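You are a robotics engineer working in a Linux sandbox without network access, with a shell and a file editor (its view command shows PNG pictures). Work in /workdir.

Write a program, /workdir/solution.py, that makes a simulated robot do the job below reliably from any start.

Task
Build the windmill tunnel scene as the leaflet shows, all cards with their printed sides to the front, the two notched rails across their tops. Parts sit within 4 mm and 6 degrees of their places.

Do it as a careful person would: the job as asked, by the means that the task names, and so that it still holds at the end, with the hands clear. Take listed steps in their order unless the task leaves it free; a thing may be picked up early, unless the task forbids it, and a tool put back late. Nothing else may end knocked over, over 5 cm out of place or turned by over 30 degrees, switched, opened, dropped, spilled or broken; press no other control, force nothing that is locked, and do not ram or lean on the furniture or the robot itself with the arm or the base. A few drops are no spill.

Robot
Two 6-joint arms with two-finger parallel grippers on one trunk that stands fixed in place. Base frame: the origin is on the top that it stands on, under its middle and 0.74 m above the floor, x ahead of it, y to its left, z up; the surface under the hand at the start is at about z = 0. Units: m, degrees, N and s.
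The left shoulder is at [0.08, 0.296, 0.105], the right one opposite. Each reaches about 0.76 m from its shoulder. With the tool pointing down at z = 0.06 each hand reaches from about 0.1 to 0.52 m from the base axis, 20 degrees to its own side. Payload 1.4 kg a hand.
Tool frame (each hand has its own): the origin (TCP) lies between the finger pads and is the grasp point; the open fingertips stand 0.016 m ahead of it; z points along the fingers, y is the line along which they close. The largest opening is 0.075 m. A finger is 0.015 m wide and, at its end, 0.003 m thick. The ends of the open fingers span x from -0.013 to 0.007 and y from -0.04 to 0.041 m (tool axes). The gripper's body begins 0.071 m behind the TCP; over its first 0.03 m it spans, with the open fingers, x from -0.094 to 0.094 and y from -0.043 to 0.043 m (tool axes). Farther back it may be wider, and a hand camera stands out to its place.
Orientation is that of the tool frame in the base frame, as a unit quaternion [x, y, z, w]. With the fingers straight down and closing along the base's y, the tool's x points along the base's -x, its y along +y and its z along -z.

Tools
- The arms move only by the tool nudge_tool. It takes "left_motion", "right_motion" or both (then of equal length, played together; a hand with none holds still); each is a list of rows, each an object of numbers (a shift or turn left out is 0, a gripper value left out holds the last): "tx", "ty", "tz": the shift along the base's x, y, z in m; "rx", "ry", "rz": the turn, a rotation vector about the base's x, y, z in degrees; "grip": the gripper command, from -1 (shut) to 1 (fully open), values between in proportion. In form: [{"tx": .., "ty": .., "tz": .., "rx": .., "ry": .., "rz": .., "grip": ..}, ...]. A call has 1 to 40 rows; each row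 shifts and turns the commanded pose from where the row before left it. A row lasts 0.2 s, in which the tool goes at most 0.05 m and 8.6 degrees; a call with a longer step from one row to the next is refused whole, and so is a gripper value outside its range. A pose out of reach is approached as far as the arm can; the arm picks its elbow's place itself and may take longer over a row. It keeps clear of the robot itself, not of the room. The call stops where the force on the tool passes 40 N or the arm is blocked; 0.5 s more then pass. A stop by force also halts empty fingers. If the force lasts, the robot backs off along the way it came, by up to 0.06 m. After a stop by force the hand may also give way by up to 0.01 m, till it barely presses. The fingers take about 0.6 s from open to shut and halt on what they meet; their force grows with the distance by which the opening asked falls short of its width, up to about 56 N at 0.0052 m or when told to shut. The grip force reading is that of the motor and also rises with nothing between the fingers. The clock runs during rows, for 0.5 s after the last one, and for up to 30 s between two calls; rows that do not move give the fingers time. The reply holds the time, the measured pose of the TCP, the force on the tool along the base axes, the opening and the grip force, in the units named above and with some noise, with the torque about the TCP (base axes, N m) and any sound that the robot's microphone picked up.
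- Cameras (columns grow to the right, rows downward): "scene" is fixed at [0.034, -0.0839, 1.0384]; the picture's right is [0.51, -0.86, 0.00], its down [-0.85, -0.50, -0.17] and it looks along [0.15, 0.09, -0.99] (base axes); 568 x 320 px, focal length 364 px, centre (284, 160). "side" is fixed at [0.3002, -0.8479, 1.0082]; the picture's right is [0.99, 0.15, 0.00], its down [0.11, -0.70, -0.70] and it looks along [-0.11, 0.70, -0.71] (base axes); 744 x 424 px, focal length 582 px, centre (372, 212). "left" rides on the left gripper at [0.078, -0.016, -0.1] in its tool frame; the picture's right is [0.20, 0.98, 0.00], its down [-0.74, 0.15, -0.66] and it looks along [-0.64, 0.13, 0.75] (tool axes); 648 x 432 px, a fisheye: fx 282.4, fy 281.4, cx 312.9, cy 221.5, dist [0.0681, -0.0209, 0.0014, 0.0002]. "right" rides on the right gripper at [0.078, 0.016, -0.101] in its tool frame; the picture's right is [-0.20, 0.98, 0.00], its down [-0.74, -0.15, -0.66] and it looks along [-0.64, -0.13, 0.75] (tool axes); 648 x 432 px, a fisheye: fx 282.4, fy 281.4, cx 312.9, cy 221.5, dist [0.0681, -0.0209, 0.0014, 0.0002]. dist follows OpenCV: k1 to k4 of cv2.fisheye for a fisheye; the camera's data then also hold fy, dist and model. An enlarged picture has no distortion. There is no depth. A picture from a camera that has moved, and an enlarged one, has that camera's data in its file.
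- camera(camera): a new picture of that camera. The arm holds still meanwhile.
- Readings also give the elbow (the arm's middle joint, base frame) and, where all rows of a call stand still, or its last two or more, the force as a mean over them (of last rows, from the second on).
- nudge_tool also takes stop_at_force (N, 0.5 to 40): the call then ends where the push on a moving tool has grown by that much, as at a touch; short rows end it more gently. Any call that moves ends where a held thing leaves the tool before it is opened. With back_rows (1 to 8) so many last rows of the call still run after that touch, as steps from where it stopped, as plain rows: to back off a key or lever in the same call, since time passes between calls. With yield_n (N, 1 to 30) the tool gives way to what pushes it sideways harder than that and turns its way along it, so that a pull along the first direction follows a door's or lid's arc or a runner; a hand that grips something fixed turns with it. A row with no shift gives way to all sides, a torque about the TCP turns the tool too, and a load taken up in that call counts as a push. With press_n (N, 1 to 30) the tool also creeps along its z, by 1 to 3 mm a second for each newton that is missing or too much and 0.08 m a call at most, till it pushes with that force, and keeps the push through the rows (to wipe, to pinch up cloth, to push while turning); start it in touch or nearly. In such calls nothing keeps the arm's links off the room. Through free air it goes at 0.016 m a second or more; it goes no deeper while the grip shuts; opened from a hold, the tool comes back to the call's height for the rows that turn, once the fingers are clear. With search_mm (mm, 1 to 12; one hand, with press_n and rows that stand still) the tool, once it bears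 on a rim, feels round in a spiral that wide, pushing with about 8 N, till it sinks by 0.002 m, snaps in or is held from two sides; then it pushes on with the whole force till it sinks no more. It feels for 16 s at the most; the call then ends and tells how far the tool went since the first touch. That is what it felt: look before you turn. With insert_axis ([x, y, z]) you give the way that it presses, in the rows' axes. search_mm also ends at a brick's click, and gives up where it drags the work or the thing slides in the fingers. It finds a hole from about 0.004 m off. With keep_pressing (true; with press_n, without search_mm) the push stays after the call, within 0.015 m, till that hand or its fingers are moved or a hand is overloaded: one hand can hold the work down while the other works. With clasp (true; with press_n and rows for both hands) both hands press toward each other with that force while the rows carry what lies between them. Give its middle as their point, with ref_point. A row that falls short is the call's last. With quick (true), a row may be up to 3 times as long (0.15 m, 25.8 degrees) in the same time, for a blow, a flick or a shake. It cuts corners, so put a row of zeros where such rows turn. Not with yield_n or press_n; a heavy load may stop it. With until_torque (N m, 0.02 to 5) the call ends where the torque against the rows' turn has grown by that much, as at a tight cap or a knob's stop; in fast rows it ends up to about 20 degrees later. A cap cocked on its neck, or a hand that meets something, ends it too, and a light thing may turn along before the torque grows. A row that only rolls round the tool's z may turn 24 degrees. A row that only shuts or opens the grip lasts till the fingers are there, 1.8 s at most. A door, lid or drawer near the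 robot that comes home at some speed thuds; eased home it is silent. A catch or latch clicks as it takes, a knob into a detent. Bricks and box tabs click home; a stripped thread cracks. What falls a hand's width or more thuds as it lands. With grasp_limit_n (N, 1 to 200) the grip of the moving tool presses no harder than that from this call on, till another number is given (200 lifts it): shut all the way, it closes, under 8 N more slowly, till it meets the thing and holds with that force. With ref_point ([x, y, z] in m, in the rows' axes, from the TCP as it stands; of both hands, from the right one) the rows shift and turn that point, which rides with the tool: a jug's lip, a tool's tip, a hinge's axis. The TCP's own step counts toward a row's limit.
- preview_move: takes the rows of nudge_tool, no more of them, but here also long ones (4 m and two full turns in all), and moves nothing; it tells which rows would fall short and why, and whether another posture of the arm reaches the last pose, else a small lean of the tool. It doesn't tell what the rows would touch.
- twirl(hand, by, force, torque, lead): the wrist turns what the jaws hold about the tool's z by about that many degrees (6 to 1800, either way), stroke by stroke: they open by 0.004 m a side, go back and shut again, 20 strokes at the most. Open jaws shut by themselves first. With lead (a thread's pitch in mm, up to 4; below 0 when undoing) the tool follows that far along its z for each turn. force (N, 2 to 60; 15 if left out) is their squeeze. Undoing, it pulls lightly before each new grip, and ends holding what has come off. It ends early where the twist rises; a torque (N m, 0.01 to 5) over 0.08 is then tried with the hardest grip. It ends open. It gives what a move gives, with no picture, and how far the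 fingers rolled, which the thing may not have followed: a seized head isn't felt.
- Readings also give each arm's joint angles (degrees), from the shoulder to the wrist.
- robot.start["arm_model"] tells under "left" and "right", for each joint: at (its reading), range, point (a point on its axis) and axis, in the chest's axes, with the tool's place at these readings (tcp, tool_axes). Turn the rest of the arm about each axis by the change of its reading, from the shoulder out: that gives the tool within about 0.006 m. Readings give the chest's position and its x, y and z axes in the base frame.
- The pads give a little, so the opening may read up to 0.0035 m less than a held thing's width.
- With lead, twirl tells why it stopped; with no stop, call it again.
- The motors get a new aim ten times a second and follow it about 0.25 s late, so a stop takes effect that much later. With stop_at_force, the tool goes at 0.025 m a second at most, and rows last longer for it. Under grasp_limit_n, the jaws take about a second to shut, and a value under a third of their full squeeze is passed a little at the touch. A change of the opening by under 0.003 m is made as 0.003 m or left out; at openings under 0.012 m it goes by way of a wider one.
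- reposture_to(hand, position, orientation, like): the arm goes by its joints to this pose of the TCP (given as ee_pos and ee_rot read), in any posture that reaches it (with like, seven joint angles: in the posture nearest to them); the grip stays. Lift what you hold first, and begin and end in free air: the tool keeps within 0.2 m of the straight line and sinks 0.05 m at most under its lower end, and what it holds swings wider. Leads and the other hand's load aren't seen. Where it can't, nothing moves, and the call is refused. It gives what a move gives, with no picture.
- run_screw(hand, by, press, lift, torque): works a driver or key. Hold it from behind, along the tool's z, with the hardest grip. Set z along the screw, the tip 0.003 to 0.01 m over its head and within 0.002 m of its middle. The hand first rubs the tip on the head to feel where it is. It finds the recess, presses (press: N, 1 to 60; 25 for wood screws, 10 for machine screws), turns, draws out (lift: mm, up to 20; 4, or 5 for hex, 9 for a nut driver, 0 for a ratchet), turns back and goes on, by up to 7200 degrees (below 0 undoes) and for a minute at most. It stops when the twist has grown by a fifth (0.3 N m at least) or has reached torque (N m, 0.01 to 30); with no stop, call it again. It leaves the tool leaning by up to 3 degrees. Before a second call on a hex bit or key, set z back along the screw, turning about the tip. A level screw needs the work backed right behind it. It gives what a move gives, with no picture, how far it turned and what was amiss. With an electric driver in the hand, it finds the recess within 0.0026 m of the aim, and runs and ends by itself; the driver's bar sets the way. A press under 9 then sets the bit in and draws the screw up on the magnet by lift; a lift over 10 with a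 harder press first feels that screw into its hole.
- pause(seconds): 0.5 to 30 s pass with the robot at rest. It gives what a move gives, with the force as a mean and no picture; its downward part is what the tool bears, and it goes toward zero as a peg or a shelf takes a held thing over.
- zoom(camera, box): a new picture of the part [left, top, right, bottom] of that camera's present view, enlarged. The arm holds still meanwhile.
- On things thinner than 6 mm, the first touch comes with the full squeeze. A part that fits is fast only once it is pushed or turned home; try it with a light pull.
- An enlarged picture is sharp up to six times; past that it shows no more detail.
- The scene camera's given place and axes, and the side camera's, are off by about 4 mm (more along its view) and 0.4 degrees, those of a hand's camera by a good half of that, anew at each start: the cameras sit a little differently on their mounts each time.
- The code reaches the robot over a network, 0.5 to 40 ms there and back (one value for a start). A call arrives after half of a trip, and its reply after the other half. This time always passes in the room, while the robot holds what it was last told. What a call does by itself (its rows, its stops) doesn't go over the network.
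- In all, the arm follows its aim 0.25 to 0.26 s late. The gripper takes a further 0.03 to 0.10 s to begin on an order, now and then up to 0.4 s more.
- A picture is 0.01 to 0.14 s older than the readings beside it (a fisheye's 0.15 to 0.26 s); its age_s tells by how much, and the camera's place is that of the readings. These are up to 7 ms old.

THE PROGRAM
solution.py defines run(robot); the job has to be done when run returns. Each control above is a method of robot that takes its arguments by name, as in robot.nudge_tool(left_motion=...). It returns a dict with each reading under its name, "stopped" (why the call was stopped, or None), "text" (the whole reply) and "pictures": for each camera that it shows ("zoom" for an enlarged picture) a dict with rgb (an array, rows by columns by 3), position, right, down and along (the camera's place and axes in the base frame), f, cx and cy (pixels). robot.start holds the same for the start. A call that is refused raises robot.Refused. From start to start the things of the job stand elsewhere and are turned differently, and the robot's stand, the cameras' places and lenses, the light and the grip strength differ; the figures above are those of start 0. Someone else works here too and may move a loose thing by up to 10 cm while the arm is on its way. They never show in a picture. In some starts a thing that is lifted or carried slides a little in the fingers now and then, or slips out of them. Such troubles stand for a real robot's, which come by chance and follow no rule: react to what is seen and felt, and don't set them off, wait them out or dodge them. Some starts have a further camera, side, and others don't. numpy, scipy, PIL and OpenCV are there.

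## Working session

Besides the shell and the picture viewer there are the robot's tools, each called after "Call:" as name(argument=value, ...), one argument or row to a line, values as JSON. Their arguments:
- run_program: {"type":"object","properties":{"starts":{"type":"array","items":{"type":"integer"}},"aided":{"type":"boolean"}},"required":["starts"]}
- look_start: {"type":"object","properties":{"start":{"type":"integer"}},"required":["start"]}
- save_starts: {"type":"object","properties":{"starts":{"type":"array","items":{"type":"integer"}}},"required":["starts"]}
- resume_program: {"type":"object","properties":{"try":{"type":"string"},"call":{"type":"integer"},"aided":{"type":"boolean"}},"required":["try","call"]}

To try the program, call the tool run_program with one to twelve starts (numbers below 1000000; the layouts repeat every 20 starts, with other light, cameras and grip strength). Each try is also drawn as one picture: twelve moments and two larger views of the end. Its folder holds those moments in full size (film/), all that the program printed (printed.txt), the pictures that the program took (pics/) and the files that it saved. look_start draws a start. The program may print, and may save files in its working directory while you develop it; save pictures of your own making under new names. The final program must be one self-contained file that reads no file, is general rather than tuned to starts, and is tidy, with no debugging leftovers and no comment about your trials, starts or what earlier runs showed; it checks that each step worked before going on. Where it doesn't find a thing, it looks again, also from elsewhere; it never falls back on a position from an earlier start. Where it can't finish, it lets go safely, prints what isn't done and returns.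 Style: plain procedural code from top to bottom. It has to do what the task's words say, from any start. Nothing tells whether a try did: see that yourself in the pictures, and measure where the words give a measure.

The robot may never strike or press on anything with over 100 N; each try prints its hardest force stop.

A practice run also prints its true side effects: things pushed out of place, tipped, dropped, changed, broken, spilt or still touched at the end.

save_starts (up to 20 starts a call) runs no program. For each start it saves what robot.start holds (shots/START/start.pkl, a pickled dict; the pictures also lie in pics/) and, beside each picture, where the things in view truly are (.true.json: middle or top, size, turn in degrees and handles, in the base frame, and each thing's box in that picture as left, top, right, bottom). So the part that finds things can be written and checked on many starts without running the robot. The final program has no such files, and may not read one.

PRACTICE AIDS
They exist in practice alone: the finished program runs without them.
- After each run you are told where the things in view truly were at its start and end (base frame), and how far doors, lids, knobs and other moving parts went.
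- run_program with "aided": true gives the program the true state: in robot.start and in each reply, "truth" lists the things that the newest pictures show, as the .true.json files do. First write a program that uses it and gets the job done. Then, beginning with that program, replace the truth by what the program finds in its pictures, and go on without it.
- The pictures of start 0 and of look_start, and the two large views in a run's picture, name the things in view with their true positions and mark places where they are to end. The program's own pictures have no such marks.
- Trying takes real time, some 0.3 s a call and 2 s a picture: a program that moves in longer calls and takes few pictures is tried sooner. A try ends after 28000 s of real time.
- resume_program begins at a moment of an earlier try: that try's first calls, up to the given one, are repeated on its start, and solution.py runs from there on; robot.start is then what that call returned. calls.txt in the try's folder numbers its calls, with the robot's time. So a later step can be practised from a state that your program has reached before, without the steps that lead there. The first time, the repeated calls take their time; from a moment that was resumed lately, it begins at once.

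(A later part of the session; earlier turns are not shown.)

```bash
cd /workdir && cat src/e_move.py
```

```text
# ---------------------------------------------------------------- readings and moves

FULL = 75 * MM
FINGERTIPS = np.array([[-8 * MM, 0, TIP], [8 * MM, 0, TIP]])
STICTION = np.array([0.17, 0.55, 0.25, 0.1, 0.22, 0.15]) * DEG      # how far a joint stays behind its command


class Trouble(Exception):
    """A step did not work out."""


class Blocked(Trouble):
    """An arm could not get there."""


class Missing(Trouble):
    """A thing is not to be seen where it should be."""


def jacobian(arm, q, point):
    """How a point that rides with the tool, and the tool's turn, change with each joint: 6 x 6."""
    links = link_poses(arm, q)
    axes = np.array([T[:3, :3] @ a for T, a in zip(links, arm["axis"])])
    pivots = np.array([moved(T, p) for T, p in zip(links, arm["point"])])
    return np.vstack([np.cross(axes, point - pivots).T, axes.T])


def take_readings(cell, reply):
    """The joint angles are coarsely rounded; the tool's place, which is read more finely, sharpens them."""
    cell["reply"] = reply
    for side, arm in cell["arms"].items():
        q = np.radians(reply[side + "_joint angles"])[JOINTS]
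        place = forward(arm, q)[:3, 3]
        J = jacobian(arm, q, place)[:3]
        arm["read"] = q + J.T @ np.linalg.solve(J @ J.T + 0.2 ** 2 * np.eye(3), reply[side + "_ee_pos"] - place)
        arm["opening"] = reply[side + "_gripper_width"]
        if item := arm["held"]:
            item["T"] = tool_of(arm) @ arm["in_hand"]
            if arm["opening"] < 0.3 * thickness_of(item):
                arm["held"] = None
                follow_fall(cell, item)
                raise Trouble("the %s has slipped out of the hand" % item["name"])


def thickness_of(item):
    return 2 * item["shape"]["high"][:2].min()


def other_arm(cell, arm):
    return cell["arms"][OTHER[arm["side"]]]


def rows_through(poses):
    steps = np.c_[np.diff(poses[:, :3, 3], axis=0), rotvec(poses[1:] @ inv(poses[:-1])) / DEG]
    return [dict(zip(("tx", "ty", "tz", "rx", "ry", "rz"), step)) for step in steps.tolist()]


def play(cell, arm, path, opening=None, pace=1.0):
    """Commands the joints through these angles, in as many rows as the pace needs."""
    rows, q = [], arm["command"]
    for goal in np.clip(path, arm["limits"][:, 0] + 0.2 * DEG, arm["limits"][:, 1] - 0.2 * DEG):
        probe = forward(arm, np.linspace(q, goal, 9))
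        need = max(np.linalg.norm(np.diff(probe[:, :3, 3], axis=0), axis=1).max() / 0.032,
                   np.linalg.norm(rotvec(inv(probe[:-1]) @ probe[1:]), axis=1).max() / (7 * DEG),
                   abs(goal - q).max() / 8 / (8 * DEG))
        rows += rows_through(forward(arm, np.linspace(q, goal, max(1, int(np.ceil(8 * need / pace))) + 1)))
        arm["trend"], q = np.clip(arm["trend"] + (goal - q) / STICTION, -1, 1), goal
    if opening is not None:
        rows[0]["grip"] = float(np.clip(2 * opening / FULL - 1, -1, 1))
    arm["command"] = q
    for i in range(0, len(rows), 40):
        reply = cell["robot"].nudge_tool(**{arm["side"] + "_motion": rows[i:i + 40]})
        cut_short = reply["stopped"] or "out of reach" in reply["text"]
        if cut_short:
            note("cut short:", reply["stopped"], [l for l in reply["text"].split("\n") if "reach" in l or "sound" in l or "hear" in l])
            arm["command"] = np.radians(reply[arm["side"] + "_joint angles"])[JOINTS]
        log_play(arm, reply, len(rows), pace, cut_short)
        take_readings(cell, reply)
        if cut_short:
            return False
    return True


def allowed(cell, arm, q):
    """Whether the robot, which keeps a wide berth of its own body, would go to these readings."""
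    rows = rows_through(forward(arm, np.vstack([np.linspace(arm["command"], np.r_[q[0], RAISED[1:5], q[5]], 12)[:-1],
                                                np.linspace(np.r_[q[0], RAISED[1:5], q[5]], q, 16)])))
    return "last pose" not in cell["robot"].preview_move(**{arm["side"] + "_motion": rows})["text"]


def set_grip(cell, arm, opening):
    for _ in range(3):
        play(cell, arm, [arm["command"]] * 3, opening)
        if opening == 0 or abs(arm["opening"] - opening) < 4 * MM:
            break


def miss_at(A, B, points):
    """How far the points of a tool at A are, at worst, from where they would be at B."""
    return np.linalg.norm(moved(A, points) - moved(B, points), axis=-1).max()


def correct(cell, arm, aim):
    """One short move that makes up for what the readings lack of the aim, and for the joints' stiction."""
    lack = joints_for(arm, aim) - arm["read"]
    if np.isnan(lack).any():
        raise Trouble("out of the %s arm's reach" % arm["side"])
    slackness = np.clip(abs(lack) / (0.25 * DEG), 0, 1) * (np.sign(lack) - arm["trend"]) * STICTION
    return play(cell, arm, [arm["command"] + lack + 0.8 * slackness], pace=0.4)


def steer(cell, arm, goal, points, tolerance=1 * MM, weights=(1, 1, 1), step=4 * MM, rounds=8):
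    """Creeps along the straight line to the goal. The miss at the points is weighed along the tool's axes."""
    start, lead = tool_of(arm), arm["command"] - arm["read"]
    n = max(1, int(np.ceil(miss_at(start, goal, points) / step)))
    for i in range(1, n + rounds + 1):
        off = moved(inv(goal) @ tool_of(arm), points) - points
        miss = np.linalg.norm(off * weights, axis=1).max()
        TRACE.append(off.mean(axis=0))
        if miss < tolerance or not correct(cell, arm, between(start, goal, min(1, i / n))):
            break
        if miss_at(forward(arm, arm["command"]), forward(arm, arm["read"] + lead), FINGERTIPS) > 15 * MM:
            note("strained")
            play(cell, arm, [arm["read"] + lead])                   # something holds the hand back
            break
    trace("steer", n)
    return miss


def press_down(cell, arm, start, goal, point, step=2.5 * MM, push=11 * MM):
    """Lowers the tool's point from start to goal, or till it meets something, and then stops pressing.

    Gives the height that remained."""
    height, behind = lambda T: moved(T, point)[2] - moved(goal, point)[2], 0.0
    lead = arm["command"] - arm["read"]
    for _ in range(int(height(start) / step) + 12):
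        before = height(tool_of(arm))
        TRACE.append(moved(inv(goal) @ tool_of(arm), point) - point)
        if before < 0.5 * MM or behind > push:
            break
        asked = min(step, before + 0.5 * MM)
        aim = between(goal, start, np.clip((before - asked) / height(start), 0, 1))
        if not correct(cell, arm, shift(z=before - asked - height(aim)) @ aim):
            break
        behind = max(0.0, behind + asked - 1.4 * (before - height(tool_of(arm))))
    left = height(tool_of(arm))
    play(cell, arm, [arm["read"] + lead], pace=0.4)
    TRACE.append(moved(inv(goal) @ tool_of(arm), point) - point)
    trace("press", behind)
    return left


# ---------------------------------------------------------------- clearance and paths

LIMB = 45 * MM          # the radius of upper arm and forearm


def lattice(low, high, step):
    axes = [np.linspace(a, b, int(np.ceil((b - a) / step)) + 1) for a, b in zip(low, high)]
    grid = np.stack(np.meshgrid(*axes, indexing="ij"), axis=-1).reshape(-1, 3)
    return grid[((grid == low) | (grid == high)).any(axis=1)]


def hand_balls(arm, opening):
    """Balls (x, y, z, radius) that cover the hand, in the tool frame."""
    balls = [(x, s * (opening / 2 + thick), TIP - d, 0) for d, thick, far in FINGER for s in (-1, 1)
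             for x in np.linspace(far, 7 * MM, 2 + int((7 * MM - far) / 0.016))]
    balls += [(*p, 0.006) for p in lattice((-0.094, -0.041, -0.091), (0.001, 0.041, -0.079), 0.021)]
    balls += [(-0.044, 0, z, 0.036) for z in (-0.115, -0.14, -0.17, -0.2)] + [(-0.087, 0, -0.11, 0.02)]
    eye = arm["eye"][:3, 3]
    balls += [(*(eye + (0.008, 0, -0.009)), 0.021)] + [(x, eye[1], -0.117, 0.009) for x in np.arange(0, 0.07, 0.016)]
    return np.array(balls)


def limb_poses(arm, q):
    real = real_joints(arm, q)
    return link_poses(arm, np.where(np.isnan(real).any(axis=-1, keepdims=True), q, real))


def box_distance(T, low, high, points):
    d = abs((points - T[:3, 3]) @ T[:3, :3] - (low + high) / 2) - (high - low) / 2
    return np.sqrt((np.maximum(d, 0) ** 2).sum(axis=-1)) + np.minimum(d.max(axis=-1), 0)


def body_of(arm):
    """Convex pieces (pose, corners) that cover the arm and its hand; the hand's come first."""
    T, links, eye = tool_of(arm), limb_poses(arm, arm["read"]), arm["eye"][:3, 3]
    return ([(T, corners) for corners in hand_hulls(arm["opening"])]
            + [(T, box_corners((-0.095, -0.04, -0.28), (-0.005, 0.04, -0.09))),
               (T, box_corners(eye - (0.09, 0.018, 0.028), eye + (0.028, 0.018, 0.012)))]
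            + [(links[i], box_corners(arm["point"][i] - LIMB, arm["point"][i + 1] + LIMB)) for i in (1, 2)])


def obstacles(cell, arm, skip=()):
    """Boxes (pose, low corner, high corner) to keep away from: the room, the things and the other hand."""
    boxes = list(cell["room"].values())
    held = arm["held"]["name"] if arm["held"] else None
    boxes += [(t["T"], t["shape"]["low"], t["shape"]["high"]) for name, t in cell["things"].items()
              if name not in skip and name != held]
    return boxes + [(T, c.min(axis=0), c.max(axis=0)) for T, c in body_of(other_arm(cell, arm))]


def clearance(cell, arm, q, opening, load=None, skip=(), floor=0.0):
    """For each row of readings q, the least gap of arm and load (its points in the tool frame) to anything."""
    q = np.atleast_2d(np.nan_to_num(q))
    T, links, balls = tool_at(arm, q), limb_poses(arm, q), hand_balls(arm, opening)
    if load is not None:
        balls = np.vstack([balls, np.c_[load, np.zeros(len(load))]])
    hand = moved(T, balls[:, :3])
    upper, fore = [moved(links[i], np.linspace(arm["point"][i], arm["point"][i + 1], 7)) for i in (1, 2)]
    points, radius = np.concatenate([hand, fore], axis=1), np.r_[balls[:, 3], [LIMB] * 7]
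    gap = np.minimum((points[..., 2] - radius).min(axis=1) - floor, 0.06)
    for pose, low, high in obstacles(cell, arm, skip):
        near = (box_distance(pose, low, high, points[:, ::9]) - radius[::9]).min(axis=1) < gap + 0.08
        if near.any():
            gap[near] = np.minimum(gap[near], (box_distance(pose, low, high, points[near]) - radius).min(axis=1))
    own = np.concatenate([upper[:, :5], np.tile([*arm["point"][0][:2], 0.04], (len(q), 1, 1))], axis=1)
    apart = np.linalg.norm(hand[:, ::2, None] - own[:, None], axis=-1) - ([LIMB] * 5 + [0.05]) - balls[::2, 3, None]
    apart = apart.min(axis=(1, 2))
    # The robot's own check often forbids the last 25 mm to its body, so they count as a very small gap.
    return np.minimum(gap, np.maximum(apart - 25 * MM, np.minimum(apart, 2 * MM + apart / 10)))


def load_of(arm):
    """Points over the held thing, in the tool frame."""
    if not arm["held"]:
        return None
    shape = arm["held"]["shape"]
    return moved(arm["in_hand"], lattice(shape["low"], shape["high"], 0.017))


def leaning(arm, T, pivot, margin=3 * DEG):
    """Readings for pose T, leaned outward about the pivot as little as the joints need; or None."""
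    out = unit((T[:3, 3] - arm["point"][0]) * (1, 1, 0))
    q = joints_for(arm, turn(np.cross(out, Z), np.arange(0, 70, 1.5) * DEG, pivot) @ T)
    good = slack(arm, q) > margin
    return q[good.argmax()] if good.any() else None


def ways_up(cell, arm, q, opening, load, margin):
    """Short free paths from q, mostly upward; each is a list of readings."""
    T = tool_at(arm, q)
    low = moved(T, np.vstack([[0, 0, TIP]] + ([] if load is None else [load.mean(axis=0)])))[-1]
    if load is not None:
        low[2] = moved(T, load)[:, 2].min()
    inward, across = unit((arm["point"][0] - low) * (1, 1, 0)), unit(T[:3, 1] * (1, 1, 0))
    back = unit(-T[:3, 2] * (1, 1, 0))
    ways, here = [[q]], clearance(cell, arm, q, opening, load)[0]
    for drift in (0 * Z, 0.25 * across, -0.25 * across, 0.7 * inward, across, -across, back, 3 * back):
        way = [q]
        for s in np.arange(1, 11) * 0.02:
            d = unit(Z + drift) * s
            step = leaning(arm, shift(*d) @ T, low + d, min(3 * DEG, slack(arm, q)))
            if step is None or abs(step - way[-1]).max() > 25 * DEG:
                break
            way.append(step)
        if len(way) > 1:
            half = np.array([(np.add(a, b) / 2, b) for a, b in zip(way, way[1:])]).reshape(-1, 6)
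            gaps = clearance(cell, arm, half, opening, load).reshape(-1, 2).min(axis=1)
            free = np.r_[gaps > min(margin, here - 1.5 * MM), False].argmin()
            ways += [way[:n + 1] for n in range(1, free + 1) if n % 2 or n == free]
    return ways


def find_path(cell, arm, start, goal, opening, load=None, margin=14 * MM):
    """Readings from start to goal: up, across in a straight line of the joints, and down; or None."""
    cost = lambda a, b: np.linalg.norm((a - b) * (1, 1, 1, 0.5, 0.4, 0.2))
    length = lambda way: sum(cost(a, b) for a, b in zip(way, way[1:]))

    def free(a, b, gap):
        n = 2 + int(cost(a, b) / (1.6 * DEG))
        line = np.linspace(a, b, n)
        return all(clearance(cell, arm, part, opening, load).min() > gap for part in (line[n // 2:][::7], line[::4], line))

    if free(start, goal, margin):
        return [goal]
    ups, downs = [ways_up(cell, arm, q, opening, load, 0.7 * margin) for q in (start, goal)]
    for gap in (margin, 0.6 * margin):
        ends = [[w for w, c in zip(ways, clearance(cell, arm, [w[-1] for w in ways], opening, load)) if c > gap]
                for ways in (ups, downs)]
        pairs = sorted(((u, d) for u in ends[0] for d in ends[1]),
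                       key=lambda p: 0.5 * (length(p[0]) + length(p[1])) + cost(p[0][-1], p[1][-1]))
        for u, d in pairs[:60] + pairs[60::9]:
            if free(u[-1], d[-1], gap):
                return u[1:] + [u[-1]] + d[::-1]
        for u, d in pairs[::max(1, len(pairs) // 12)]:
            for azimuth in (u[-1][0], (u[-1][0] + d[-1][0]) / 2, d[-1][0]):
                via = np.r_[azimuth, RAISED[1:5], (u[-1][5] + d[-1][5]) / 2]
                if free(u[-1], via, gap) and free(via, d[-1], gap):
                    return u[1:] + [u[-1], via] + d[::-1]
    return None


def align(cell, arm, q):
    """Rows are steps from the commanded pose, which the robot may have cut short. This sets it outright, close by."""
    T = forward(arm, q)
    try:
        reply = cell["robot"].reposture_to(hand=arm["side"], position=T[:3, 3].tolist(), like=np.insert(q / DEG, 2, 0).tolist(),
                                           orientation=Rotation.from_matrix(T[:3, :3]).as_quat().tolist())
    except cell["robot"].Refused:
        return note("align refused")
    arm["command"] = q
    take_readings(cell, reply)


def travel(cell, arm, goal, opening=None, margin=14 * MM):
    """Goes to these readings along a free path."""
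    for _ in range(3):
        wide = arm["opening"] if opening is None else max(opening, arm["opening"])
        path = find_path(cell, arm, arm["read"], goal, wide, load_of(arm), margin)
        if path is None:
            raise Blocked("no free path for the %s arm" % arm["side"])
        arrived = play(cell, arm, path + [goal], opening, 0.7 if arm["held"] else 1.0)
        if not arrived or miss_at(forward(arm, goal), forward(arm, arm["read"]), np.outer([TIP, -0.2], Z)) > 14 * MM:
            note("align", arrived, (goal - arm["read"]) / DEG)
            align(cell, arm, goal if arrived else arm["read"])
        if arrived:
            return
    raise Blocked("the %s arm is blocked" % arm["side"])


OTHER = dict(left="right", right="left")
RAISED = np.array([0, -15, 85, 70, 90, 0]) * DEG                    # hand high, drawn in, pointing ahead and down
PARKED = RAISED + np.array([-65, 0, 0, 0, 0, 0]) * DEG              # the same, swung out to the arm's own side


def park(cell):
    for arm in sorted(cell["arms"].values(), key=lambda arm: arm["held"] is not None):
        if abs(arm["read"] - PARKED).max() > 5 * DEG:
            travel(cell, arm, PARKED)


def make_cell(robot):
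    start = robot.start
    cell = dict(robot=robot, things=make_kit(), arms={side: make_arm(start, side) for side in OTHER},
                scene=make_view(start["pictures"]["scene"]),
                room=dict(mast=(np.eye(4), np.array([-0.2, -0.05, 0]), np.array([0.05, 0.05, 0.8]))))
    for side, arm in cell["arms"].items():
        picture = start["pictures"][side]
        eye = frame([picture["right"], picture["down"], picture["along"]], picture["position"])
        mount = inv(forward(arm, arm["command"])) @ eye
        arm.update(mount=mount, eye=mount, lens=picture, error=np.zeros(6), shift=np.eye(4), held=None,
                   trend=np.zeros(6), sights=[], first=np.array(start[side + "_ee_pos"]))
        arm["first reading"] = arm["command"]
    take_readings(cell, start)
    return cell


# ---------------------------------------------------------------- taking pictures

def hand_picture(cell, arm, points):
    """An enlarged hand camera picture round these points, placed where the camera is believed to be."""
    lens = arm["lens"]
    c = moved(inv(tool_of(arm) @ arm["eye"]), points)
    flat = np.clip(c[:, :2] / np.maximum(c[:, 2:], 0.02), -0.95, 0.95)
    middle, half = (flat.min(axis=0) + flat.max(axis=0)) / 2, np.maximum(np.ptp(flat, axis=0) / 2, 0.22)
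    radius = np.linalg.norm(corners := np.array([middle - half, middle + half]), axis=1, keepdims=True) + 1e-9
    angle = np.arctan(radius)
    bent = angle * (1 + sum(k * angle ** (2 * i + 2) for i, k in enumerate(lens["dist"])))
    uv = np.clip(corners / radius * bent * (lens["f"], lens["fy"]) + (lens["cx"], lens["cy"]), 0, lens["rgb"].shape[1::-1])
    reply = cell["robot"].zoom(camera=arm["side"], box=uv.ravel().round(1).tolist())
    view = make_view(reply["pictures"]["zoom"])
    view["T"] = tool_of(arm) @ arm["eye"]
    log(cell, "hand", reply, side=arm["side"], box=uv)
    return view


def scene_picture(cell, points, scale=3):
    """The scene camera's view round these points, pieced together from enlarged pictures."""
    whole = cell["scene"]
    outline = np.clip(project(whole, np.asarray(points)), 0, whole["size"])
    low, size, hull = outline.min(axis=0), np.ptp(outline, axis=0), cv2.convexHull(np.float32(outline))
    centre, tile = (whole["centre"] + 0.5 - low) * scale, whole["size"] / scale
    rgb = np.full((*np.int32(size * scale)[::-1], 3), 128, np.uint8)
    xs, ys = [np.linspace(0, max(s - t, 0), int(np.ceil(s / (t - 2)))) for s, t in zip(size, tile)]
    for corner in [np.minimum(low + (x, y), whole["size"] - tile) for x in xs for y in ys]:
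        if cv2.intersectConvexConvex(hull, np.float32(corner + tile * [[0, 0], [1, 0], [1, 1], [0, 1]]))[0] > 0:
            reply = cell["robot"].zoom(camera="scene", box=np.r_[corner, corner + tile].tolist())
            part = reply["pictures"]["zoom"]
            k = scale * whole["f"] / part["f"]
            M = np.c_[k * np.eye(2), centre - 0.5 - k * (np.array([part["cx"], part["cy"]]) - 0.5)]
            cv2.warpAffine(part["rgb"], M, rgb.shape[1::-1], rgb, cv2.INTER_CUBIC, cv2.BORDER_TRANSPARENT)
    picture = dict(part, rgb=rgb, f=scale * whole["f"], cx=centre[0], cy=centre[1])
    log(cell, "scene", dict(reply, pictures=dict(zoom=picture)), T=whole["T"])
    return dict(make_view(picture), T=whole["T"])
```

```bash
cd /workdir && cat src/g_look.py src/g_tune.py
```

```text
# ---------------------------------------------------------------- looking with a hand camera

def corners_of(item):
    return moved(item["T"], box_corners(item["shape"]["low"], item["shape"]["high"]))


def foot_of(item):
    """The two ends of the part's underside, in its own frame."""
    along = np.argmax(item["shape"]["high"][:2])
    return np.outer([-1, 1], np.eye(3)[along] * item["shape"]["high"][along])


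def riders_of(cell, holder):
    return [t for t in cell["things"].values() if t["on"] == holder["name"]]


def group_of(cell, holder):
    return [holder] + riders_of(cell, holder)


def holding(cell, item):
    return next((arm for arm in cell["arms"].values() if arm["held"] is item), None)


def nearest_arms(cell, item):
    return sorted(cell["arms"].values(), key=lambda arm: np.linalg.norm(item["T"][:3, 3] - arm["point"][0]))


def screens(cell, arm, but):
    """The solids that may hide something from the arm's camera."""
    names, pieces = [t["name"] for t in but], body_of(arm)[:-4] + body_of(other_arm(cell, arm))
    return ([solid(T, corners, 1.5 * MM) for T, corners in pieces]
            + [solid_of(t, 1 * MM) for t in cell["things"].values() if t["name"] not in names])


# How a part can move in its seat: shifts in mm and turns in degrees, along and about its own axes.
PLAY = dict(card=(0.2, 0.6, 0.1, 0.05, 0.8, 0.1), title=(0.3, 1, 0.1, 0.05, 2.5, 0.3),
            rail=(1.5, 1, 1, 0.4, 0.4, 0.4), light=(1.5, 1.5, 1, 0.4, 0.4, 0), racked=(0.4, 1, 0.1, 0.05, 2, 0.2))


def play_of(item, index):
    pivot, spread = item.get("play") or (np.eye(4), PLAY[item["kind"] if item["on"] == "base" else "racked"])
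    return freedom(item["T"] @ pivot, np.array(spread[:3]) * MM, np.array(spread[3:]) * DEG, [index])


def upright(group):
    """A thing, and the things after it that stand in it, as they would stand if all were level and well seated."""
    D = level(group[0]["T"]) @ inv(group[0]["T"])
    return [dict(t, T=D @ (group[0]["T"] @ t["rest"] if t["on"] and "play" not in t else t["T"])) for t in group]


def fit_upright(view, group, solids, starts=5):
    """Fits the group to the view: first as a whole, then each part by the play that it has in its seat."""
    items, doubt = upright(group), group[0]["doubt"]
    spin = 0.0 if group[0]["kind"] == "light" else doubt / 0.12
    freedoms = [play_of(t, i) for i, t in enumerate(items) if i] + [
        freedom(items[0]["T"], (doubt, doubt, 2 * MM), (0.5 * DEG, 0.5 * DEG, spin), range(len(items)))]
    found = fit(view, items, freedoms, solids, starts)
    if len(items) > 1 and starts > 1:
        z = found["z"].reshape(-1, 6)
        for i in range(1, len(items)):
            others = [solid_of(dict(t, T=T)) for j, (t, T) in enumerate(zip(items, found["poses"])) if j != i]
            alone = dict(items[i], T=found["moves"][-1] @ items[i]["T"])
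            z[i - 1] = fit(view, [alone], [play_of(alone, 0)], solids + others, 6 if "play" in alone else 3, z[i - 1])["z"]
        found = fit(view, items, freedoms, solids, 0, z.ravel())
    return dict(found, quality=found["match"] @ found["seen"] / (found["seen"].sum() + 2))


def match_group(cell, arm, view, group):
    """The group's fit in a hand camera's view; None if it is poor, or if it is better a few slots farther on."""
    solids = screens(cell, arm, group)
    found = fit_upright(view, group, solids)
    debug_fit(view, found, group[0]["name"], found["quality"])
    note("  quality %.2f" % found["quality"], group[0]["name"])
    slots = group[0]["shape"].get("card slots")
    if 0.5 < found["quality"] < 0.72 and slots is not None:
        for n in (-3, -2, -1, 1, 2, 3):
            beside = dict(group[0], T=found["poses"][0] @ shift(n * (slots[1] - slots[0])))
            if fit_upright(view, [beside] + [t for t in group if t["on"]], solids, 1)["quality"] > found["quality"] + 0.05:
                note("  ALIAS", n)
                return None
    if group[0]["kind"] == "base" and any(a["held"] and a["held"]["kind"] == "rail" for a in cell["arms"].values()):
        # A rail has to meet the cards' tops, so the base counts as standing right under them.
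        found["poses"][0] @= shift(np.mean([moved(inv(found["poses"][0]) @ T, CARD_H * Z)[0] - t["rest"][0, 3]
                                            for t, T in zip(group, found["poses"]) if t["kind"] == "card"]))
    return found if found["quality"] > 0.5 else None


def adopt(group, found, doubt):
    for item, T, match, seen in zip(group, found["poses"], found["match"], found["seen"]):
        item.update(T=T, match=match, seen=seen, doubt=doubt)


def look_at(cell, arm, item, holder):
    """Takes a picture of the part and its holder, and renews the poses of the holder and of all that stands in it."""
    view = hand_picture(cell, arm, np.vstack([corners_of(t) for t in (item, holder) if t]))
    if holder:
        group = group_of(cell, holder)
        found = match_group(cell, arm, view, group)
        holder["missed"] = 0 if found else holder["missed"] + 1
        if not found:
            raise Missing("the %s isn't where it was" % holder["name"])
        adopt(group, found, 2.5 * MM)
    return view


def slid_to(old, new):
    """A held part's new pose in the hand, changed from the old one only by what it can slide between the pads."""
    pads = shift(z=TIP / 2)
    D = inv(pads) @ new @ inv(old) @ pads
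    return pads @ screw(np.r_[D[:3, 3] * (1, 0, 1), rotvec(D) * (0, 1, 0)]) @ inv(pads) @ old


def fit_held(cell, arm, view, watched):
    """Measures how the held part sits in the fingers, with the hand's own camera.

    This camera sees a card almost edge on, so the card counts as having slid only where that is plain."""
    item, tool = arm["held"], tool_of(arm)
    solids = screens(cell, arm, [item])

    def fitted(slide, starts):
        free = freedom(tool @ shift(z=TIP / 2), (slide, 0.8 * MM, slide), (0.3 * DEG, slide / 0.13, 0.3 * DEG), [0])
        return fit(view, [dict(item, T=tool @ arm["as_taken"])], [free], solids, starts)

    found = fitted((1.5 if item["kind"] == "light" else 0.3) * MM, 3)
    if found["match"][0] < 0.7 and (near := fitted(1.2 * MM, 4))["match"][0] > found["match"][0] + 0.1:
        found = near
    if not watched and found["match"][0] < 0.65 and (slid := fitted(5 * MM, 8))["match"][0] > found["match"][0] + 0.15:
        note("  slid %.2f -> %.2f" % (found["match"][0], slid["match"][0]))
        found, arm["as_taken"] = slid, inv(tool) @ slid["poses"][0]
    debug_fit(view, found, "held " + item["name"], found["match"][0])
    if found["match"][0] > 0.45:
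        item["T"], arm["in_hand"] = found["poses"][0], inv(tool) @ found["poses"][0]


def postures_facing(cell, arm, target, near, far, tilt):
    """Safe postures in which the arm's camera has the target in the clear part of its view."""
    rng, n = np.random.default_rng(0), 6000
    T = (turn(Z, rng.uniform(0, 2 * np.pi, n)) @ turn(Y, np.pi + rng.uniform(-1, 0.8, n) * tilt)
         @ turn(X, rng.uniform(-0.75, 0.75, n) * tilt))
    ahead = arm["eye"][:3, 3] + rng.uniform(near, far, (n, 1)) * unit(np.array([-0.33, 0, 1]))
    T[:, :3, 3] = target - np.einsum("nij,nj->ni", T[:, :3, :3], ahead)
    q = joints_for(arm, T)
    q = q[slack(arm, q, 41 * DEG) > 4 * DEG][:400]
    return q[clearance(cell, arm, q, arm["opening"]) > 0.035] if len(q) else q


def go_watch(cell, watcher, item, near=0.24, far=0.42):
    """Takes a free arm to where its camera sees as much as it can of the part's face. Gives whether it went."""
    points = moved(item["T"], lattice(item["shape"]["low"], item["shape"]["high"], 0.035))
    q = postures_facing(cell, watcher, points.mean(axis=0), near, far, 65 * DEG)
    if not len(q):
        return False
    eyes, solids = (tool_at(watcher, q) @ watcher["eye"])[:, :3, 3], screens(cell, watcher, [item])[7:]
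    facing = abs(unit(eyes - points.mean(axis=0)) @ item["T"][:3, np.argmin(item["shape"]["high"])])
    seen = np.array([1 - hidden(eye, points, solids).mean() for eye in eyes])
    score = seen * (0.3 + np.minimum(facing, 0.75)) - 0.04 * np.linalg.norm(q - RAISED, axis=1)
    for i in np.argsort(-score)[:12]:
        note("  watch seen %.2f facing %.2f" % (seen[i], facing[i]), q[i] / DEG)
        with suppress(Blocked):
            travel(cell, watcher, q[i], margin=0.025)
            return True
    return False


def watch(cell, watcher, item, holder, plays):
    """The part's pose as the free arm's camera sees it beside the holder, or None where it isn't plain.

    The plays, from narrow to wide, are how far the part may be from where it is believed to be."""
    view = hand_picture(cell, watcher, np.vstack([corners_of(holder), corners_of(item)]))
    group = [dict(holder, doubt=4 * MM)] + [t for t in riders_of(cell, holder) if t is not item]
    T, needed = None, 0.6 if item["kind"] in ("title", "rail") else 0.48
    for play in plays:
        found = match_group(cell, watcher, view, group + [dict(item, play=play)])
        if found and found["match"][-1] > needed and found["seen"][-1] > 6:
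            T, needed = holder["T"] @ inv(found["poses"][0]) @ found["poses"][-1], found["match"][-1] + 0.1
        if needed > 0.8:
            break
    return T


def watch_held(cell, arm, holder):
    """Renews the held part's place between the pads from what the other arm's camera sees. Gives whether it could."""
    item, pads = arm["held"], inv(arm["in_hand"]) @ shift(z=TIP / 2)
    T = watch(cell, other_arm(cell, arm), item, holder,
              [(pads, (slide, 0.5, slide, 0.25, 0.7 * slide, 0.25)) for slide in (1.5, 7)])
    if T is not None:
        note("  watched", ((moved(inv(item["T"]) @ T, foot_of(item)) - foot_of(item)) / MM).round(1).tolist())
        trust = np.clip(miss_at(T, item["T"], foot_of(item)) / (3 * MM), 1 if item["kind"] == "rail" else 0.5, 1)
        arm["in_hand"] = arm["as_taken"] = slid_to(arm["in_hand"], inv(tool_of(arm)) @ between(item["T"], T, trust))
        item["T"] = tool_of(arm) @ arm["in_hand"]
    return T is not None


# ---------------------------------------------------------------- calibration
# The joints' readings and the cameras' mounts are off by several degrees and millimetres. Pictures of the
# base from several postures of both arms tell by how much.

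def solve_calibration(cell, guess):
    """Adjusts the base's pose, the joints' offsets and the camera mounts to the sights. Gives the worst misfit."""
    arms = list(cell["arms"].values())
    joints = np.array([0.6, 0.35, 0.8, 3, 1.6, 2.5]) * DEG
    spread = np.r_[9 * MM, 9 * MM, 0.7 * DEG, np.tile([*joints] + [2.2 * MM] * 3 + [0.25 * DEG] * 3 + [3 * MM] * 3, 2)]

    def move_of(arm, own):
        """How the arm must shift for the tool to be about where it was read at the start, as it is in spite of the offsets."""
        return arm["first"] + own[12:] - forward(arm, arm["first reading"] + own[:6])[:3, 3]

    def misfits(z):
        x = z * spread
        base, rows = guess @ on_table(*x[:3]), []
        for arm, own in zip(arms, x[3:].reshape(2, 15)):
            if arm["sights"]:
                q, seen = map(np.array, zip(*arm["sights"]))
                D = inv(base) @ shift(*move_of(arm, own)) @ forward(arm, q + own[:6]) @ arm["mount"] @ screw(own[6:12]) @ seen
                rows.append(np.c_[D[:, :3, 3] / (0.8 * MM), rotvec(D) / (0.2 * DEG)])
        return np.vstack(rows)

    z = least_squares(lambda z: np.r_[misfits(z).ravel(), z], np.zeros(len(spread)), loss="soft_l1", f_scale=2.5).x
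    x = z * spread
    for arm, own in zip(arms, x[3:].reshape(2, 15)):
        arm.update(error=own[:6], eye=arm["mount"] @ screw(own[6:12]), shift=shift(*move_of(arm, own)))
    cell["things"]["base"]["T"] = guess @ on_table(*x[:3])
    return abs(misfits(z)).max()


def lookouts(cell, arm, target, count):
    """Postures that have the target in view and differ from each other as much as they can."""
    q = postures_facing(cell, arm, target, 0.22, 0.28, 40 * DEG)
    if not len(q):
        return []
    chosen = [q[abs(q[:, 5]).argmin()]]
    while len(chosen) < min(count, len(q)):
        apart = np.linalg.norm((q[:, None] - chosen) * (1, 1, 1, 1, 1, 0.6), axis=-1).min(axis=1)
        chosen.append(q[apart.argmax()])
    return chosen[:1] + sorted(chosen[1:], key=lambda q: q[5])


def calibrate(cell):
    base, poor = cell["things"]["base"], 0
    first, guess = base["T"], level(base["T"])
    base["T"] = guess
    for arm in cell["arms"].values():
        arm["sights"] = []
    for arm in cell["arms"].values():
        for q in lookouts(cell, arm, moved(base["T"], BASE_TOP * Z), 6):
            with suppress(Blocked):
                travel(cell, arm, q, 0, 25 * MM)
                view = hand_picture(cell, arm, moved(base["T"], box_corners((-0.13, -0.1, 0.02), (0.13, 0.1, 0.02))))
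                wide = 1 / (1 + len(arm["sights"]))
                free = [freedom(base["T"], np.array([9, 9, 0]) * MM * wide, (0, 0, 2 * DEG * wide), [0]),
                        freedom(tool_of(arm), 7 * MM * wide, 2.6 * DEG * wide ** 0.7, [0])]
                found = fit(view, [base], free, screens(cell, arm, [base]), 12)
                debug_fit(view, found, "calibrate", found["match"][0])
                note("  sight %.2f" % found["match"][0])
                poor = 0 if found["match"][0] > 0.72 else poor + 1
                if poor == 2:
                    raise Missing("the base isn't where it was")
                if not poor:
                    arm["sights"].append((arm["read"], inv(view["T"]) @ found["poses"][0]))
                    misfit = solve_calibration(cell, guess)
        travel(cell, arm, PARKED)
        if len(arm["sights"]) < 4 or misfit > 7:
            raise Trouble("the %s arm's pictures of the base don't agree" % arm["side"])
        note(arm["side"], len(arm["sights"]), "misfit %.1f" % misfit, arm["error"] / DEG, (inv(arm["mount"]) @ arm["eye"])[:3, 3] / MM, (base["T"] - guess)[:2, 3] / MM)
    cell["scene"]["T"] = base["T"] @ inv(first) @ cell["scene"]["T"]
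```

```bash
cd /workdir && cat src/g_survey.py dev/debug.py dev/sum.py dev/ev.py build.sh
```

```text
# ---------------------------------------------------------------- surveying the table

TABLE = np.array([[0.02, -0.30], [0.58, 0.46]])         # the stretch of table in which the kit is looked for
RIM = 140                                               # pixels that a plan has round this stretch


def plan_view(view, height):
    """The picture as it would look from straight above if all lay at this height: 1 mm a pixel, x to the right."""
    if ("plan", height) not in view["maps"]:
        x, y = np.meshgrid(*[np.arange(low - RIM * MM, high + RIM * MM, MM) for low, high in TABLE.T])
        uv = project(view, np.stack([x, y, height + 0 * x], axis=-1))
        view["maps"]["plan", height] = dict(tone=sample(view["tone"], uv), maps={})
    return view["maps"]["plan", height]


def tint_marks(view, item):
    """Points on the thing's top, and a plan, 0 to 1, of where the picture looks like that top."""
    plan, shape = plan_view(view, round(item["T"][2, 3] + item["shape"]["high"][2], 2)), item["shape"]
    if item["kind"] != "rail":
        return shape["probes"], likeness(plan, shape["colour"]) if shape["colour"] else None
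    # A rail has nearly the table's colour, but shows as a narrow strip that is a little lighter and redder.
    strip = cv2.morphologyEx(plan["tone"][..., 0] + 2 * plan["tone"][..., 1], cv2.MORPH_TOPHAT, np.ones((17, 17)))
    return np.linspace((-0.063, 0, RAIL_H), (0.063, 0, RAIL_H), 64), np.minimum(strip / 0.12, 1) * likeness(plan, "wood")


def scan(view, group, count, possible):
    """The most promising distinct, possible poses for a group on the table, judged by its upper edges and colours."""
    marks = []
    for item in upright([dict(group[0], T=np.eye(4))] + group[1:]):
        rows, top = item["shape"]["pieces"], item["shape"]["high"][2]
        edges = edge_maps(plan_view(view, round(item["T"][2, 3] + top, 2)), 4)[:, ::2, ::2].copy()
        rows = rows[(rows[:, 2] > top - 1.5 * MM) & (abs(rows[:, 5]) < 0.1 * MM)]
        marks += [(p, edges, d) for p, d in zip(moved(item["T"], rows[:, :3]), rows[:, 3:6] @ item["T"][:3, :3].T)]
        points, tint = tint_marks(view, item)
        if len(points):
            tint = cv2.blur(tint, (3, 3))[None, ::2, ::2] * 0.5
            marks += [(p, tint, X) for p in moved(item["T"], points)]
    rim, peaks = RIM // 2, []
    rows, columns = np.array(edges.shape[1:]) - 2 * rim
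    for yaw in np.arange(0, dict(light=1, rail=180).get(group[0]["kind"], 360), 3) * DEG:
        score, R = np.zeros((rows, columns), np.float32), turn(Z, yaw)[:2, :3]
        for point, maps, direction in marks:
            (i, j), (dx, dy) = rim + np.int32(np.round(R @ point / (2 * MM))), R @ direction
            score += maps[round(np.arctan2(dx, -dy) * 8 / np.pi) % len(maps), j:j + rows, i:i + columns]
        j, i = np.nonzero(score == cv2.dilate(score, np.ones((7, 7))))
        peaks += [(score[j[k], i[k]], on_table(*TABLE[0] + 2 * MM * np.array([i[k], j[k]]), yaw))
                  for k in np.argsort(-score[j, i])[:3 * count]]
    poses, ends = [], foot_of(group[0])
    for _, T in sorted(peaks, key=lambda peak: -peak[0]):
        if len(poses) < count and all(miss_at(T, other, ends) > 12 * MM for other in poses) and possible(T):
            poses.append(T)
    return poses


def is_free(cell, item, others):
    """Whether the thing could stand there, clear of the others, of the room and of the arms' feet."""
    middle = (item["shape"]["low"] + item["shape"]["high"]) / 2
    inner = moved(item["T"], middle + (lattice(item["shape"]["low"], item["shape"]["high"], 0.01) - middle) * 0.6)
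    boxes = [(t["T"], t["shape"]["low"], t["shape"]["high"]) for t in others] + list(cell["room"].values())
    boxes += [(shift(*arm["point"][0]), np.array([-0.03, -0.04, -0.1]), np.array([0.03, 0.04, 0])) for arm in cell["arms"].values()]
    return all(box_distance(*box, inner).min() > 0 for box in boxes)


def is_known(item):
    return bool(item["T"][2, 3] > -0.1)


def locate(cell, view, group, others, arms):
    """Looks for a group anywhere in the view, in which the other things and the arms' solids may hide some of it.

    Renews the group's poses, and gives whether it was found."""
    holder, solids = group[0], arms + [solid_of(t, 1 * MM) for t in others]
    fitted = lambda T, starts: fit_upright(view, [dict(holder, T=T, doubt=2.5 * MM)] + group[1:], solids, starts)
    possible = lambda T: is_free(cell, dict(holder, T=T), others)
    poses = [holder["T"]] * is_known(holder) + scan(view, group, 16 if holder["kind"] == "rail" else 8, possible)
    fits = [f for f in (fitted(T, 1) for T in poses) if f["seen"].sum() > 15 and possible(f["poses"][0])]
    note("  locate", holder["name"], sorted(("%.2f" % f["quality"] for f in fits), reverse=True)[:4])
    if not fits:
        return False
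    unmoved = lambda f: miss_at(f["poses"][0], holder["T"], foot_of(holder)) < 10 * MM
    found = fitted(max(fits, key=lambda f: f["quality"] + 0.05 * unmoved(f))["poses"][0], 5)
    debug_fit(view, found, holder["name"], found["quality"])
    if found["quality"] > 0.58:
        adopt(group, found, 5 * MM)
    return found["quality"] > 0.58


def find_leaflet(cell, view, things, solids):
    """The leaflet, greyer than the table, leans behind the kit. The arms keep in front of a wall on its foot."""
    x, y = np.meshgrid(np.arange(0.3, 0.6, 2 * MM), np.arange(-0.1, 0.3, 2 * MM), indexing="ij")
    points = np.stack([x, y, 0 * x], axis=-1)
    uv, solids = project(view, points), solids + [solid_of(t, 8 * MM) for t in things]
    tone, shown = sample(view["tone"], uv), within(view, uv) & ~hidden(view["T"][:3, 3], points.reshape(-1, 3), solids).reshape(x.shape)
    paper = shown & (tone - np.median(tone[:50][shown[:50]], axis=0) < (0.15, -0.01, -0.08)).all(axis=-1)
    rows, far = x[paper.sum(axis=1) * 2 * MM > 0.1, 0], max(corners_of(t)[:, 0].max() for t in things)
    foot = max(far, rows[0] if len(rows) else far + 0.02)
    note("  leaflet", foot, far)
    cell["room"]["leaflet"] = (shift(foot) @ turn(Y, 30 * DEG), np.array([0, -1, 0]), np.array([0.2, 1, 0.35]))


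def search(cell, group, others):
    """Looks for a group with the hand cameras, at one stretch of the table after the other."""
    spots = [(0.2, 0.28, 0), (0.4, 0.28, 0), (0.33, 0.1, 0), (0.18, 0.08, 0), (0.18, -0.12, 0), (0.38, -0.12, 0)]
    for spot in sorted(np.array(spots), key=lambda spot: np.linalg.norm(spot - group[0]["T"][:3, 3])):
        arm = min(cell["arms"].values(), key=lambda arm: np.linalg.norm(spot - arm["point"][0]) + bool(arm["held"]))
        for q in sorted(postures_facing(cell, arm, spot, 0.32, 0.4, 40 * DEG), key=lambda q: abs(q - RAISED).max())[:1]:
            with suppress(Blocked):
                travel(cell, arm, q, 0, 25 * MM)
                view = hand_picture(cell, arm, spot + box_corners((-0.17, -0.17, 0), (0.17, 0.17, 0)))
                park(cell)
                if locate(cell, view, group, others, []):
                    return
    raise Missing("the %s can't be found" % group[0]["name"])


def survey(cell):
    """Finds all that stands on the table: with the scene camera or, where that fails or has misled, from close by."""
    park(cell)
    view = scene_picture(cell, box_corners((*TABLE[0], 0), (*TABLE[1], 0.1)))
    arms = [solid(T, corners) for arm in cell["arms"].values() for T, corners in body_of(arm)]
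    groups = [group_of(cell, t) for t in cell["things"].values()
              if not t["on"] and not holding(cell, t) and t["kind"] not in ("card", "title")]
    sure = [is_known(group[0]) and not group[0]["missed"] for group in groups]
    for i, group in enumerate(groups):
        others = [t for j, other in enumerate(groups) if j != i and sure[j] for t in other]
        found = group[0]["missed"] % 3 != 2 and locate(cell, view, group, others, arms)
        if not found and not sure[i]:
            search(cell, group, others)
        sure[i] = True
    find_leaflet(cell, view, sum(groups, []), arms)
    surveyed(cell)


def view_rack(cell, group):
    """A hand camera's view of a full rack from one side: the pose under its middle card, the view, and what may hide it."""
    card = group[-2]
    for arm in nearest_arms(cell, card):
        if go_watch(cell, arm, card):
            middle = level(card["T"])
            view = hand_picture(cell, arm, np.vstack([corners_of(t) for t in group[-3:]]
                                                     + [moved(middle, box_corners((-0.09, -0.075, 0), (0.09, 0.075, 0)))]))
            solids = screens(cell, arm, group)
            park(cell)
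            return middle, view, solids
    raise Blocked("no view of the %s" % group[0]["name"])


def read_cards(group, view):
    """Notes the colours of a rack's cards, and turns all that stands in it round if its print faces the other way."""
    side, printed = np.sign(moved(inv(group[-2]["T"]), view["T"][:3, 3])[0]), 0.0
    for card in group[-3:]:
        lines = [project(view, moved(card["T"], np.linspace(p - 0.034 * Y, p + 0.034 * Y, 30)))[None]
                 for p in (CARD_H * Z, side * CARD_T / 2 * X + (CARD_H - 8 * MM) * Z)]
        edge, face = [[np.median(sample(likeness(view, colour), uv)) for colour in ORDER] for uv in lines]
        card["tints"] = np.add(edge, face)
        note("  tints", (np.array(edge) * 10).round(), (np.array(face) * 10).round())
        printed += max(face[:-1]) - 0.6 * max(edge[:-1])            # cream is too like the plain backs to tell
    flip = turn(Z, np.pi * (side * printed > 0))
    for item in group[1:]:
        item.update(T=item["T"] @ flip, rest=item["rest"] @ flip)


def name_cards(cell):
    """Tells from close by which rack is the long one with the title card, and by their colours which card is which."""
    things = cell["things"]
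    groups = [group_of(cell, things[name]) for name in ("rack 2", "rack 1")]
    sights = [view_rack(cell, group) for group in groups]

    def fitted(group, middle, view, solids, yaws):
        poses = [middle @ turn(Z, yaw) @ shift(-group[-2]["rest"][0, 3]) for yaw in yaws]
        return dict(max((fit_upright(view, [dict(group[0], T=T)] + group[1:], solids) for T in poses), key=evidence), view=view)

    evidence = lambda found: (found["match"] - 0.45) @ found["seen"]
    options = [[fitted(groups[0], *a, (0, np.pi)), fitted(groups[1], *b, (0,))] for a, b in (sights, sights[::-1])]
    note("  racks", [["%.0f %.2f" % (evidence(f), f["quality"]) for f in o] for o in options])
    for group, found in zip(groups, max(options, key=lambda option: sum(map(evidence, option)))):
        debug_fit(found["view"], found, group[0]["name"], found["quality"])
        adopt(group, found, 2.5 * MM)
        group[0]["missed"] = 0 if found["quality"] > 0.65 else group[0]["missed"] + 1
        read_cards(group, found["view"])
    if any(group[0]["missed"] for group in groups):
        raise Missing("a rack isn't where it was")
    cards = groups[0][-3:] + groups[1][-3:]
    colours = linear_sum_assignment([card["tints"] for card in cards], maximize=True)[1]
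    if any(card["tints"][i] < 0.5 for card, i in zip(cards, colours) if ORDER[i] != "cream"):
        raise Trouble("the cards' colours aren't plain")
    for card, i in zip(cards, colours):
        card.update(name=ORDER[i], shape=card_shape(ORDER[i]))
    cell["things"] = {t["name"]: t for t in things.values()}


# DEBUG
import pickle, time
np.set_printoptions(precision=1, suppress=True, linewidth=200)
LOGN = [0]; TRACE = []; TR = []
def log(cell, tag, reply, **more):
    LOGN[0] += 1
    arms = {s: {k: v for k, v in a.items() if k not in ("lens", "held")} | dict(held=a["held"] and a["held"]["name"]) for s, a in cell["arms"].items()}
    pic = dict(reply["pictures"]["zoom"]) if "zoom" in reply["pictures"] else dict(list(reply["pictures"].values())[0])
    if tag == "scene": cv2.imwrite("scene%03d.png" % LOGN[0], pic["rgb"][..., ::-1])
    else: pic["rgb"] = cv2.imencode(".jpg", np.ascontiguousarray(pic["rgb"]), [1, 97])[1]
    if tag == "scene": del pic["rgb"]
    pickle.dump(dict(tag=tag, pic=pic, truth=reply.get("truth"), arms=arms, room=cell["room"], things={n: {k: v for k, v in t.items() if k != "shape"} for n, t in cell["things"].items()}, **more), open("log%03d.pkl" % LOGN[0], "wb"))
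def surveyed(cell):
    log(cell, "whole", cell["robot"].camera(camera="scene"))
def note(*words):
    open("notes.txt", "a").write("[%d] " % LOGN[0] + " ".join(str(w) for w in words) + "\n")
def trace(*words):
    open("trace.txt", "a").write("[%d] " % LOGN[0] + " ".join(str(w) for w in words) + " | " + " ".join("%.1f,%.1f,%.1f" % tuple(t / MM) for t in TRACE) + "\n")
    TRACE.clear()
def debug_fit(view, res, text, quality):
    im = view.setdefault("overlay", np.ascontiguousarray(view["rgb"][..., ::-1])); P = res["pieces"]
    if len(P["owner"]):
        a = project(view, placed(res["poses"], P["owner"], P["middle"] - 0.6 * P["half"])); b = project(view, placed(res["poses"], P["owner"], P["middle"] + 0.6 * P["half"]))
        for u, v, m in zip(a, b, res["piece_match"]):
            cv2.line(im, tuple(np.int32(u * 16)), tuple(np.int32(v * 16)), (0, 255, 0) if m > 0.6 else (255, 200, 0) if m > 0.25 else (255, 0, 255), 1, cv2.LINE_AA, 4)
    view["line"] = view.get("line", 0) + 16
    t = "%d %s %.2f | " % (LOGN[0], text, quality) + " ".join("%.2f/%d" % m for m in zip(res["match"], res["seen"]))
    cv2.putText(im, t, (3, view["line"]), 0, .5, (0, 0, 0), 3); cv2.putText(im, t, (3, view["line"]), 0, .5, (255, 255, 255), 1)
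    cv2.imwrite("fit%03d.jpg" % LOGN[0], im)
def truth_pose(t):
    yaw = (t["yaw"] + 90) * DEG
    return on_table(*t["centre"][:2], yaw) @ shift(z=t["foot_top_z"][0])
def truth_survey(cell, truth):
    T = {}; rails = 0
    for t in truth:
        c = t["name"].split()[0]; P = truth_pose(t)
        if t["name"] == "slotted base": T["base"] = thing("base", "base", base_shape(), P)
        if c in ORDER and "card" in t["name"]: T[c] = thing(c, "card", card_shape(c), P @ shift(-t["tilt"] * MM) @ turn(Y, t["tilt"] * DEG), "rack 1" if c in ("yellow", "blue", "cream") else "rack 2")
        if "title card" in t["name"]: T["title"] = thing("title", "title", title_shape(), P, "rack 2")
        if c == "battery": T["light"] = thing("light", "light", light_shape(), P)
        if c == "notched":
            rails += 1; T["rail %d" % rails] = thing("rail %d" % rails, "rail", rail_shape(), P)
    T["rack 1"] = thing("rack 1", "rack", rack_shape(3), level(T["blue"]["T"]))
    T["rack 2"] = thing("rack 2", "rack", rack_shape(4), level(T["red"]["T"]) @ shift(18 * MM))
    for t in T.values():
        if t["on"]:
            x = (inv(T[t["on"]]["T"]) @ t["T"])[0, 3]; xs = T[t["on"]]["shape"]["title slots"]
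            t["rest"] = shift(xs[abs(xs - x).argmin()], 0, RACK_FLOOR)
    cell["things"] = T
    far = max(corners_of(t)[:, 0].max() for t in T.values())
    far = max([far] + [t["centre"][0] + 0.165 for t in truth if "spacing" in t["name"]])
    cell["room"] = dict(cell["room"], leaflet=(shift(far + 0.005) @ turn(Y, 30 * DEG), np.array([0, -1, 0]), np.array([0.2, 1, 0.35])))
def log_play(arm, reply, rows, pace, cut):
    s = arm["side"]; q = np.radians(reply[s + "_joint angles"])[JOINTS]; place = forward(arm, q)[:3, 3]; J = jacobian(arm, q, place)[:3]
    q = q + J.T @ np.linalg.solve(J @ J.T + 0.2 ** 2 * np.eye(3), reply[s + "_ee_pos"] - place)
    open("play.txt", "a").write(" ".join("%.3f" % v for v in [LOGN[0], s == "left", rows, pace, bool(cut), bool(arm["held"]), *arm["command"] / DEG, *q / DEG, *reply[s + "_contact_force"]]) + "\n")
import sys,glob,re
for d in sorted(glob.glob('/workdir/runs/%s_*'%sys.argv[1])):
    t=open(d+'/notes.txt').read().split('\n');print('--',d.split('/')[-1],'looks',sum(' look ' in l for l in t),'presses',sum('  left ' in l for l in t),'takes',sum('took' in l for l in t))
    cur=''
    for l in t:
        if '==' in l:cur=l.split()[2]
        nums=[float(x) for x in re.findall(r'-?\d+\.\d*',l.split(']',1)[-1])]
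        if (re.search('SETBACK|TROUBLE|MOVED|FALLEN|slid|cut short|ALIAS|align|strained|final|racks|SEARCH',l) or 'watched' in l and max(map(abs,nums))>2.6 or '  left ' in l and nums[0]>2.5 or ' over ' in l and max(nums[2],nums[5])>2.5 or ' set ' in l and nums[0]<.55 or 'misfit' in l and nums[0]>5
            or 'quality' in l and nums[0]<.6 or 'sight' in l and nums[0]<.78):print('  ',cur,l[:170])
"""true offsets (mm) of the parts from their places, at the last log of each run; with 'all' at every log"""
from state import *
import sys,glob,pickle
def offs(tr):
    tb=[t for t in tr if t['name'].startswith('slotted')]
    if not tb: return None
    B=inv(truth_pose(tb[0]));o={}
    for t in tr:
        c=moved(B,t['centre'])/MM;n=t['name'].split()[0]
        if n in ORDER and 'card' in t['name']: d=c-(SLOT_X[n]/MM,0,66)
        elif 'title' in t['name']: n='title';d=c-(-95,0,26)
        elif n=='battery': n='light';d=c-(82,0,33)
        elif n=='notched': n='rail%+d'%np.sign(c[1]);d=c-(-11,45*np.sign(c[1]),121)
        else: continue
        if abs(d).max()<25: o[n]=(d,t['tilt'],(t['yaw']-tb[0]['yaw']+(90 if 'rail' in n else 180))%(180 if 'rail' in n else 360)-(90 if 'rail' in n else 180))
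    return o
if __name__=='__main__':
  for d in sorted(glob.glob('/workdir/runs/'+sys.argv[1]+'*')):
    fs=sorted(glob.glob(d+'/log*.pkl'))
    for f in (fs[int(sys.argv[2]):] if sys.argv[2:] else fs[-1:]):
        e=pickle.load(open(f,'rb'));o=offs(e['truth'] or [])
        if o is None: continue
        print(d[-11:],f[-7:-4],e.get('side',' ')[0],'cards x',' '.join('%2.0f'%o[n][0][0] if n in o else ' .' for n in ORDER),'|',' '.join('%s %.0f,%.0f,%.0f t%d'%(n,*o[n][0],o[n][1]) for n in ('rail-1','rail+1','title','light') if n in o),'WORST %.1f'%max([np.linalg.norm(v[0]) for v in o.values()]+[0]),len(o))
#!/bin/bash
# usage: build.sh [extra files]   (development build with debug helpers)
cd /workdir; cat src/[a-z]_*.py dev/debug.py "$@" > solution.py; python3 -c "import ast;ast.parse(open('solution.py').read())"
```

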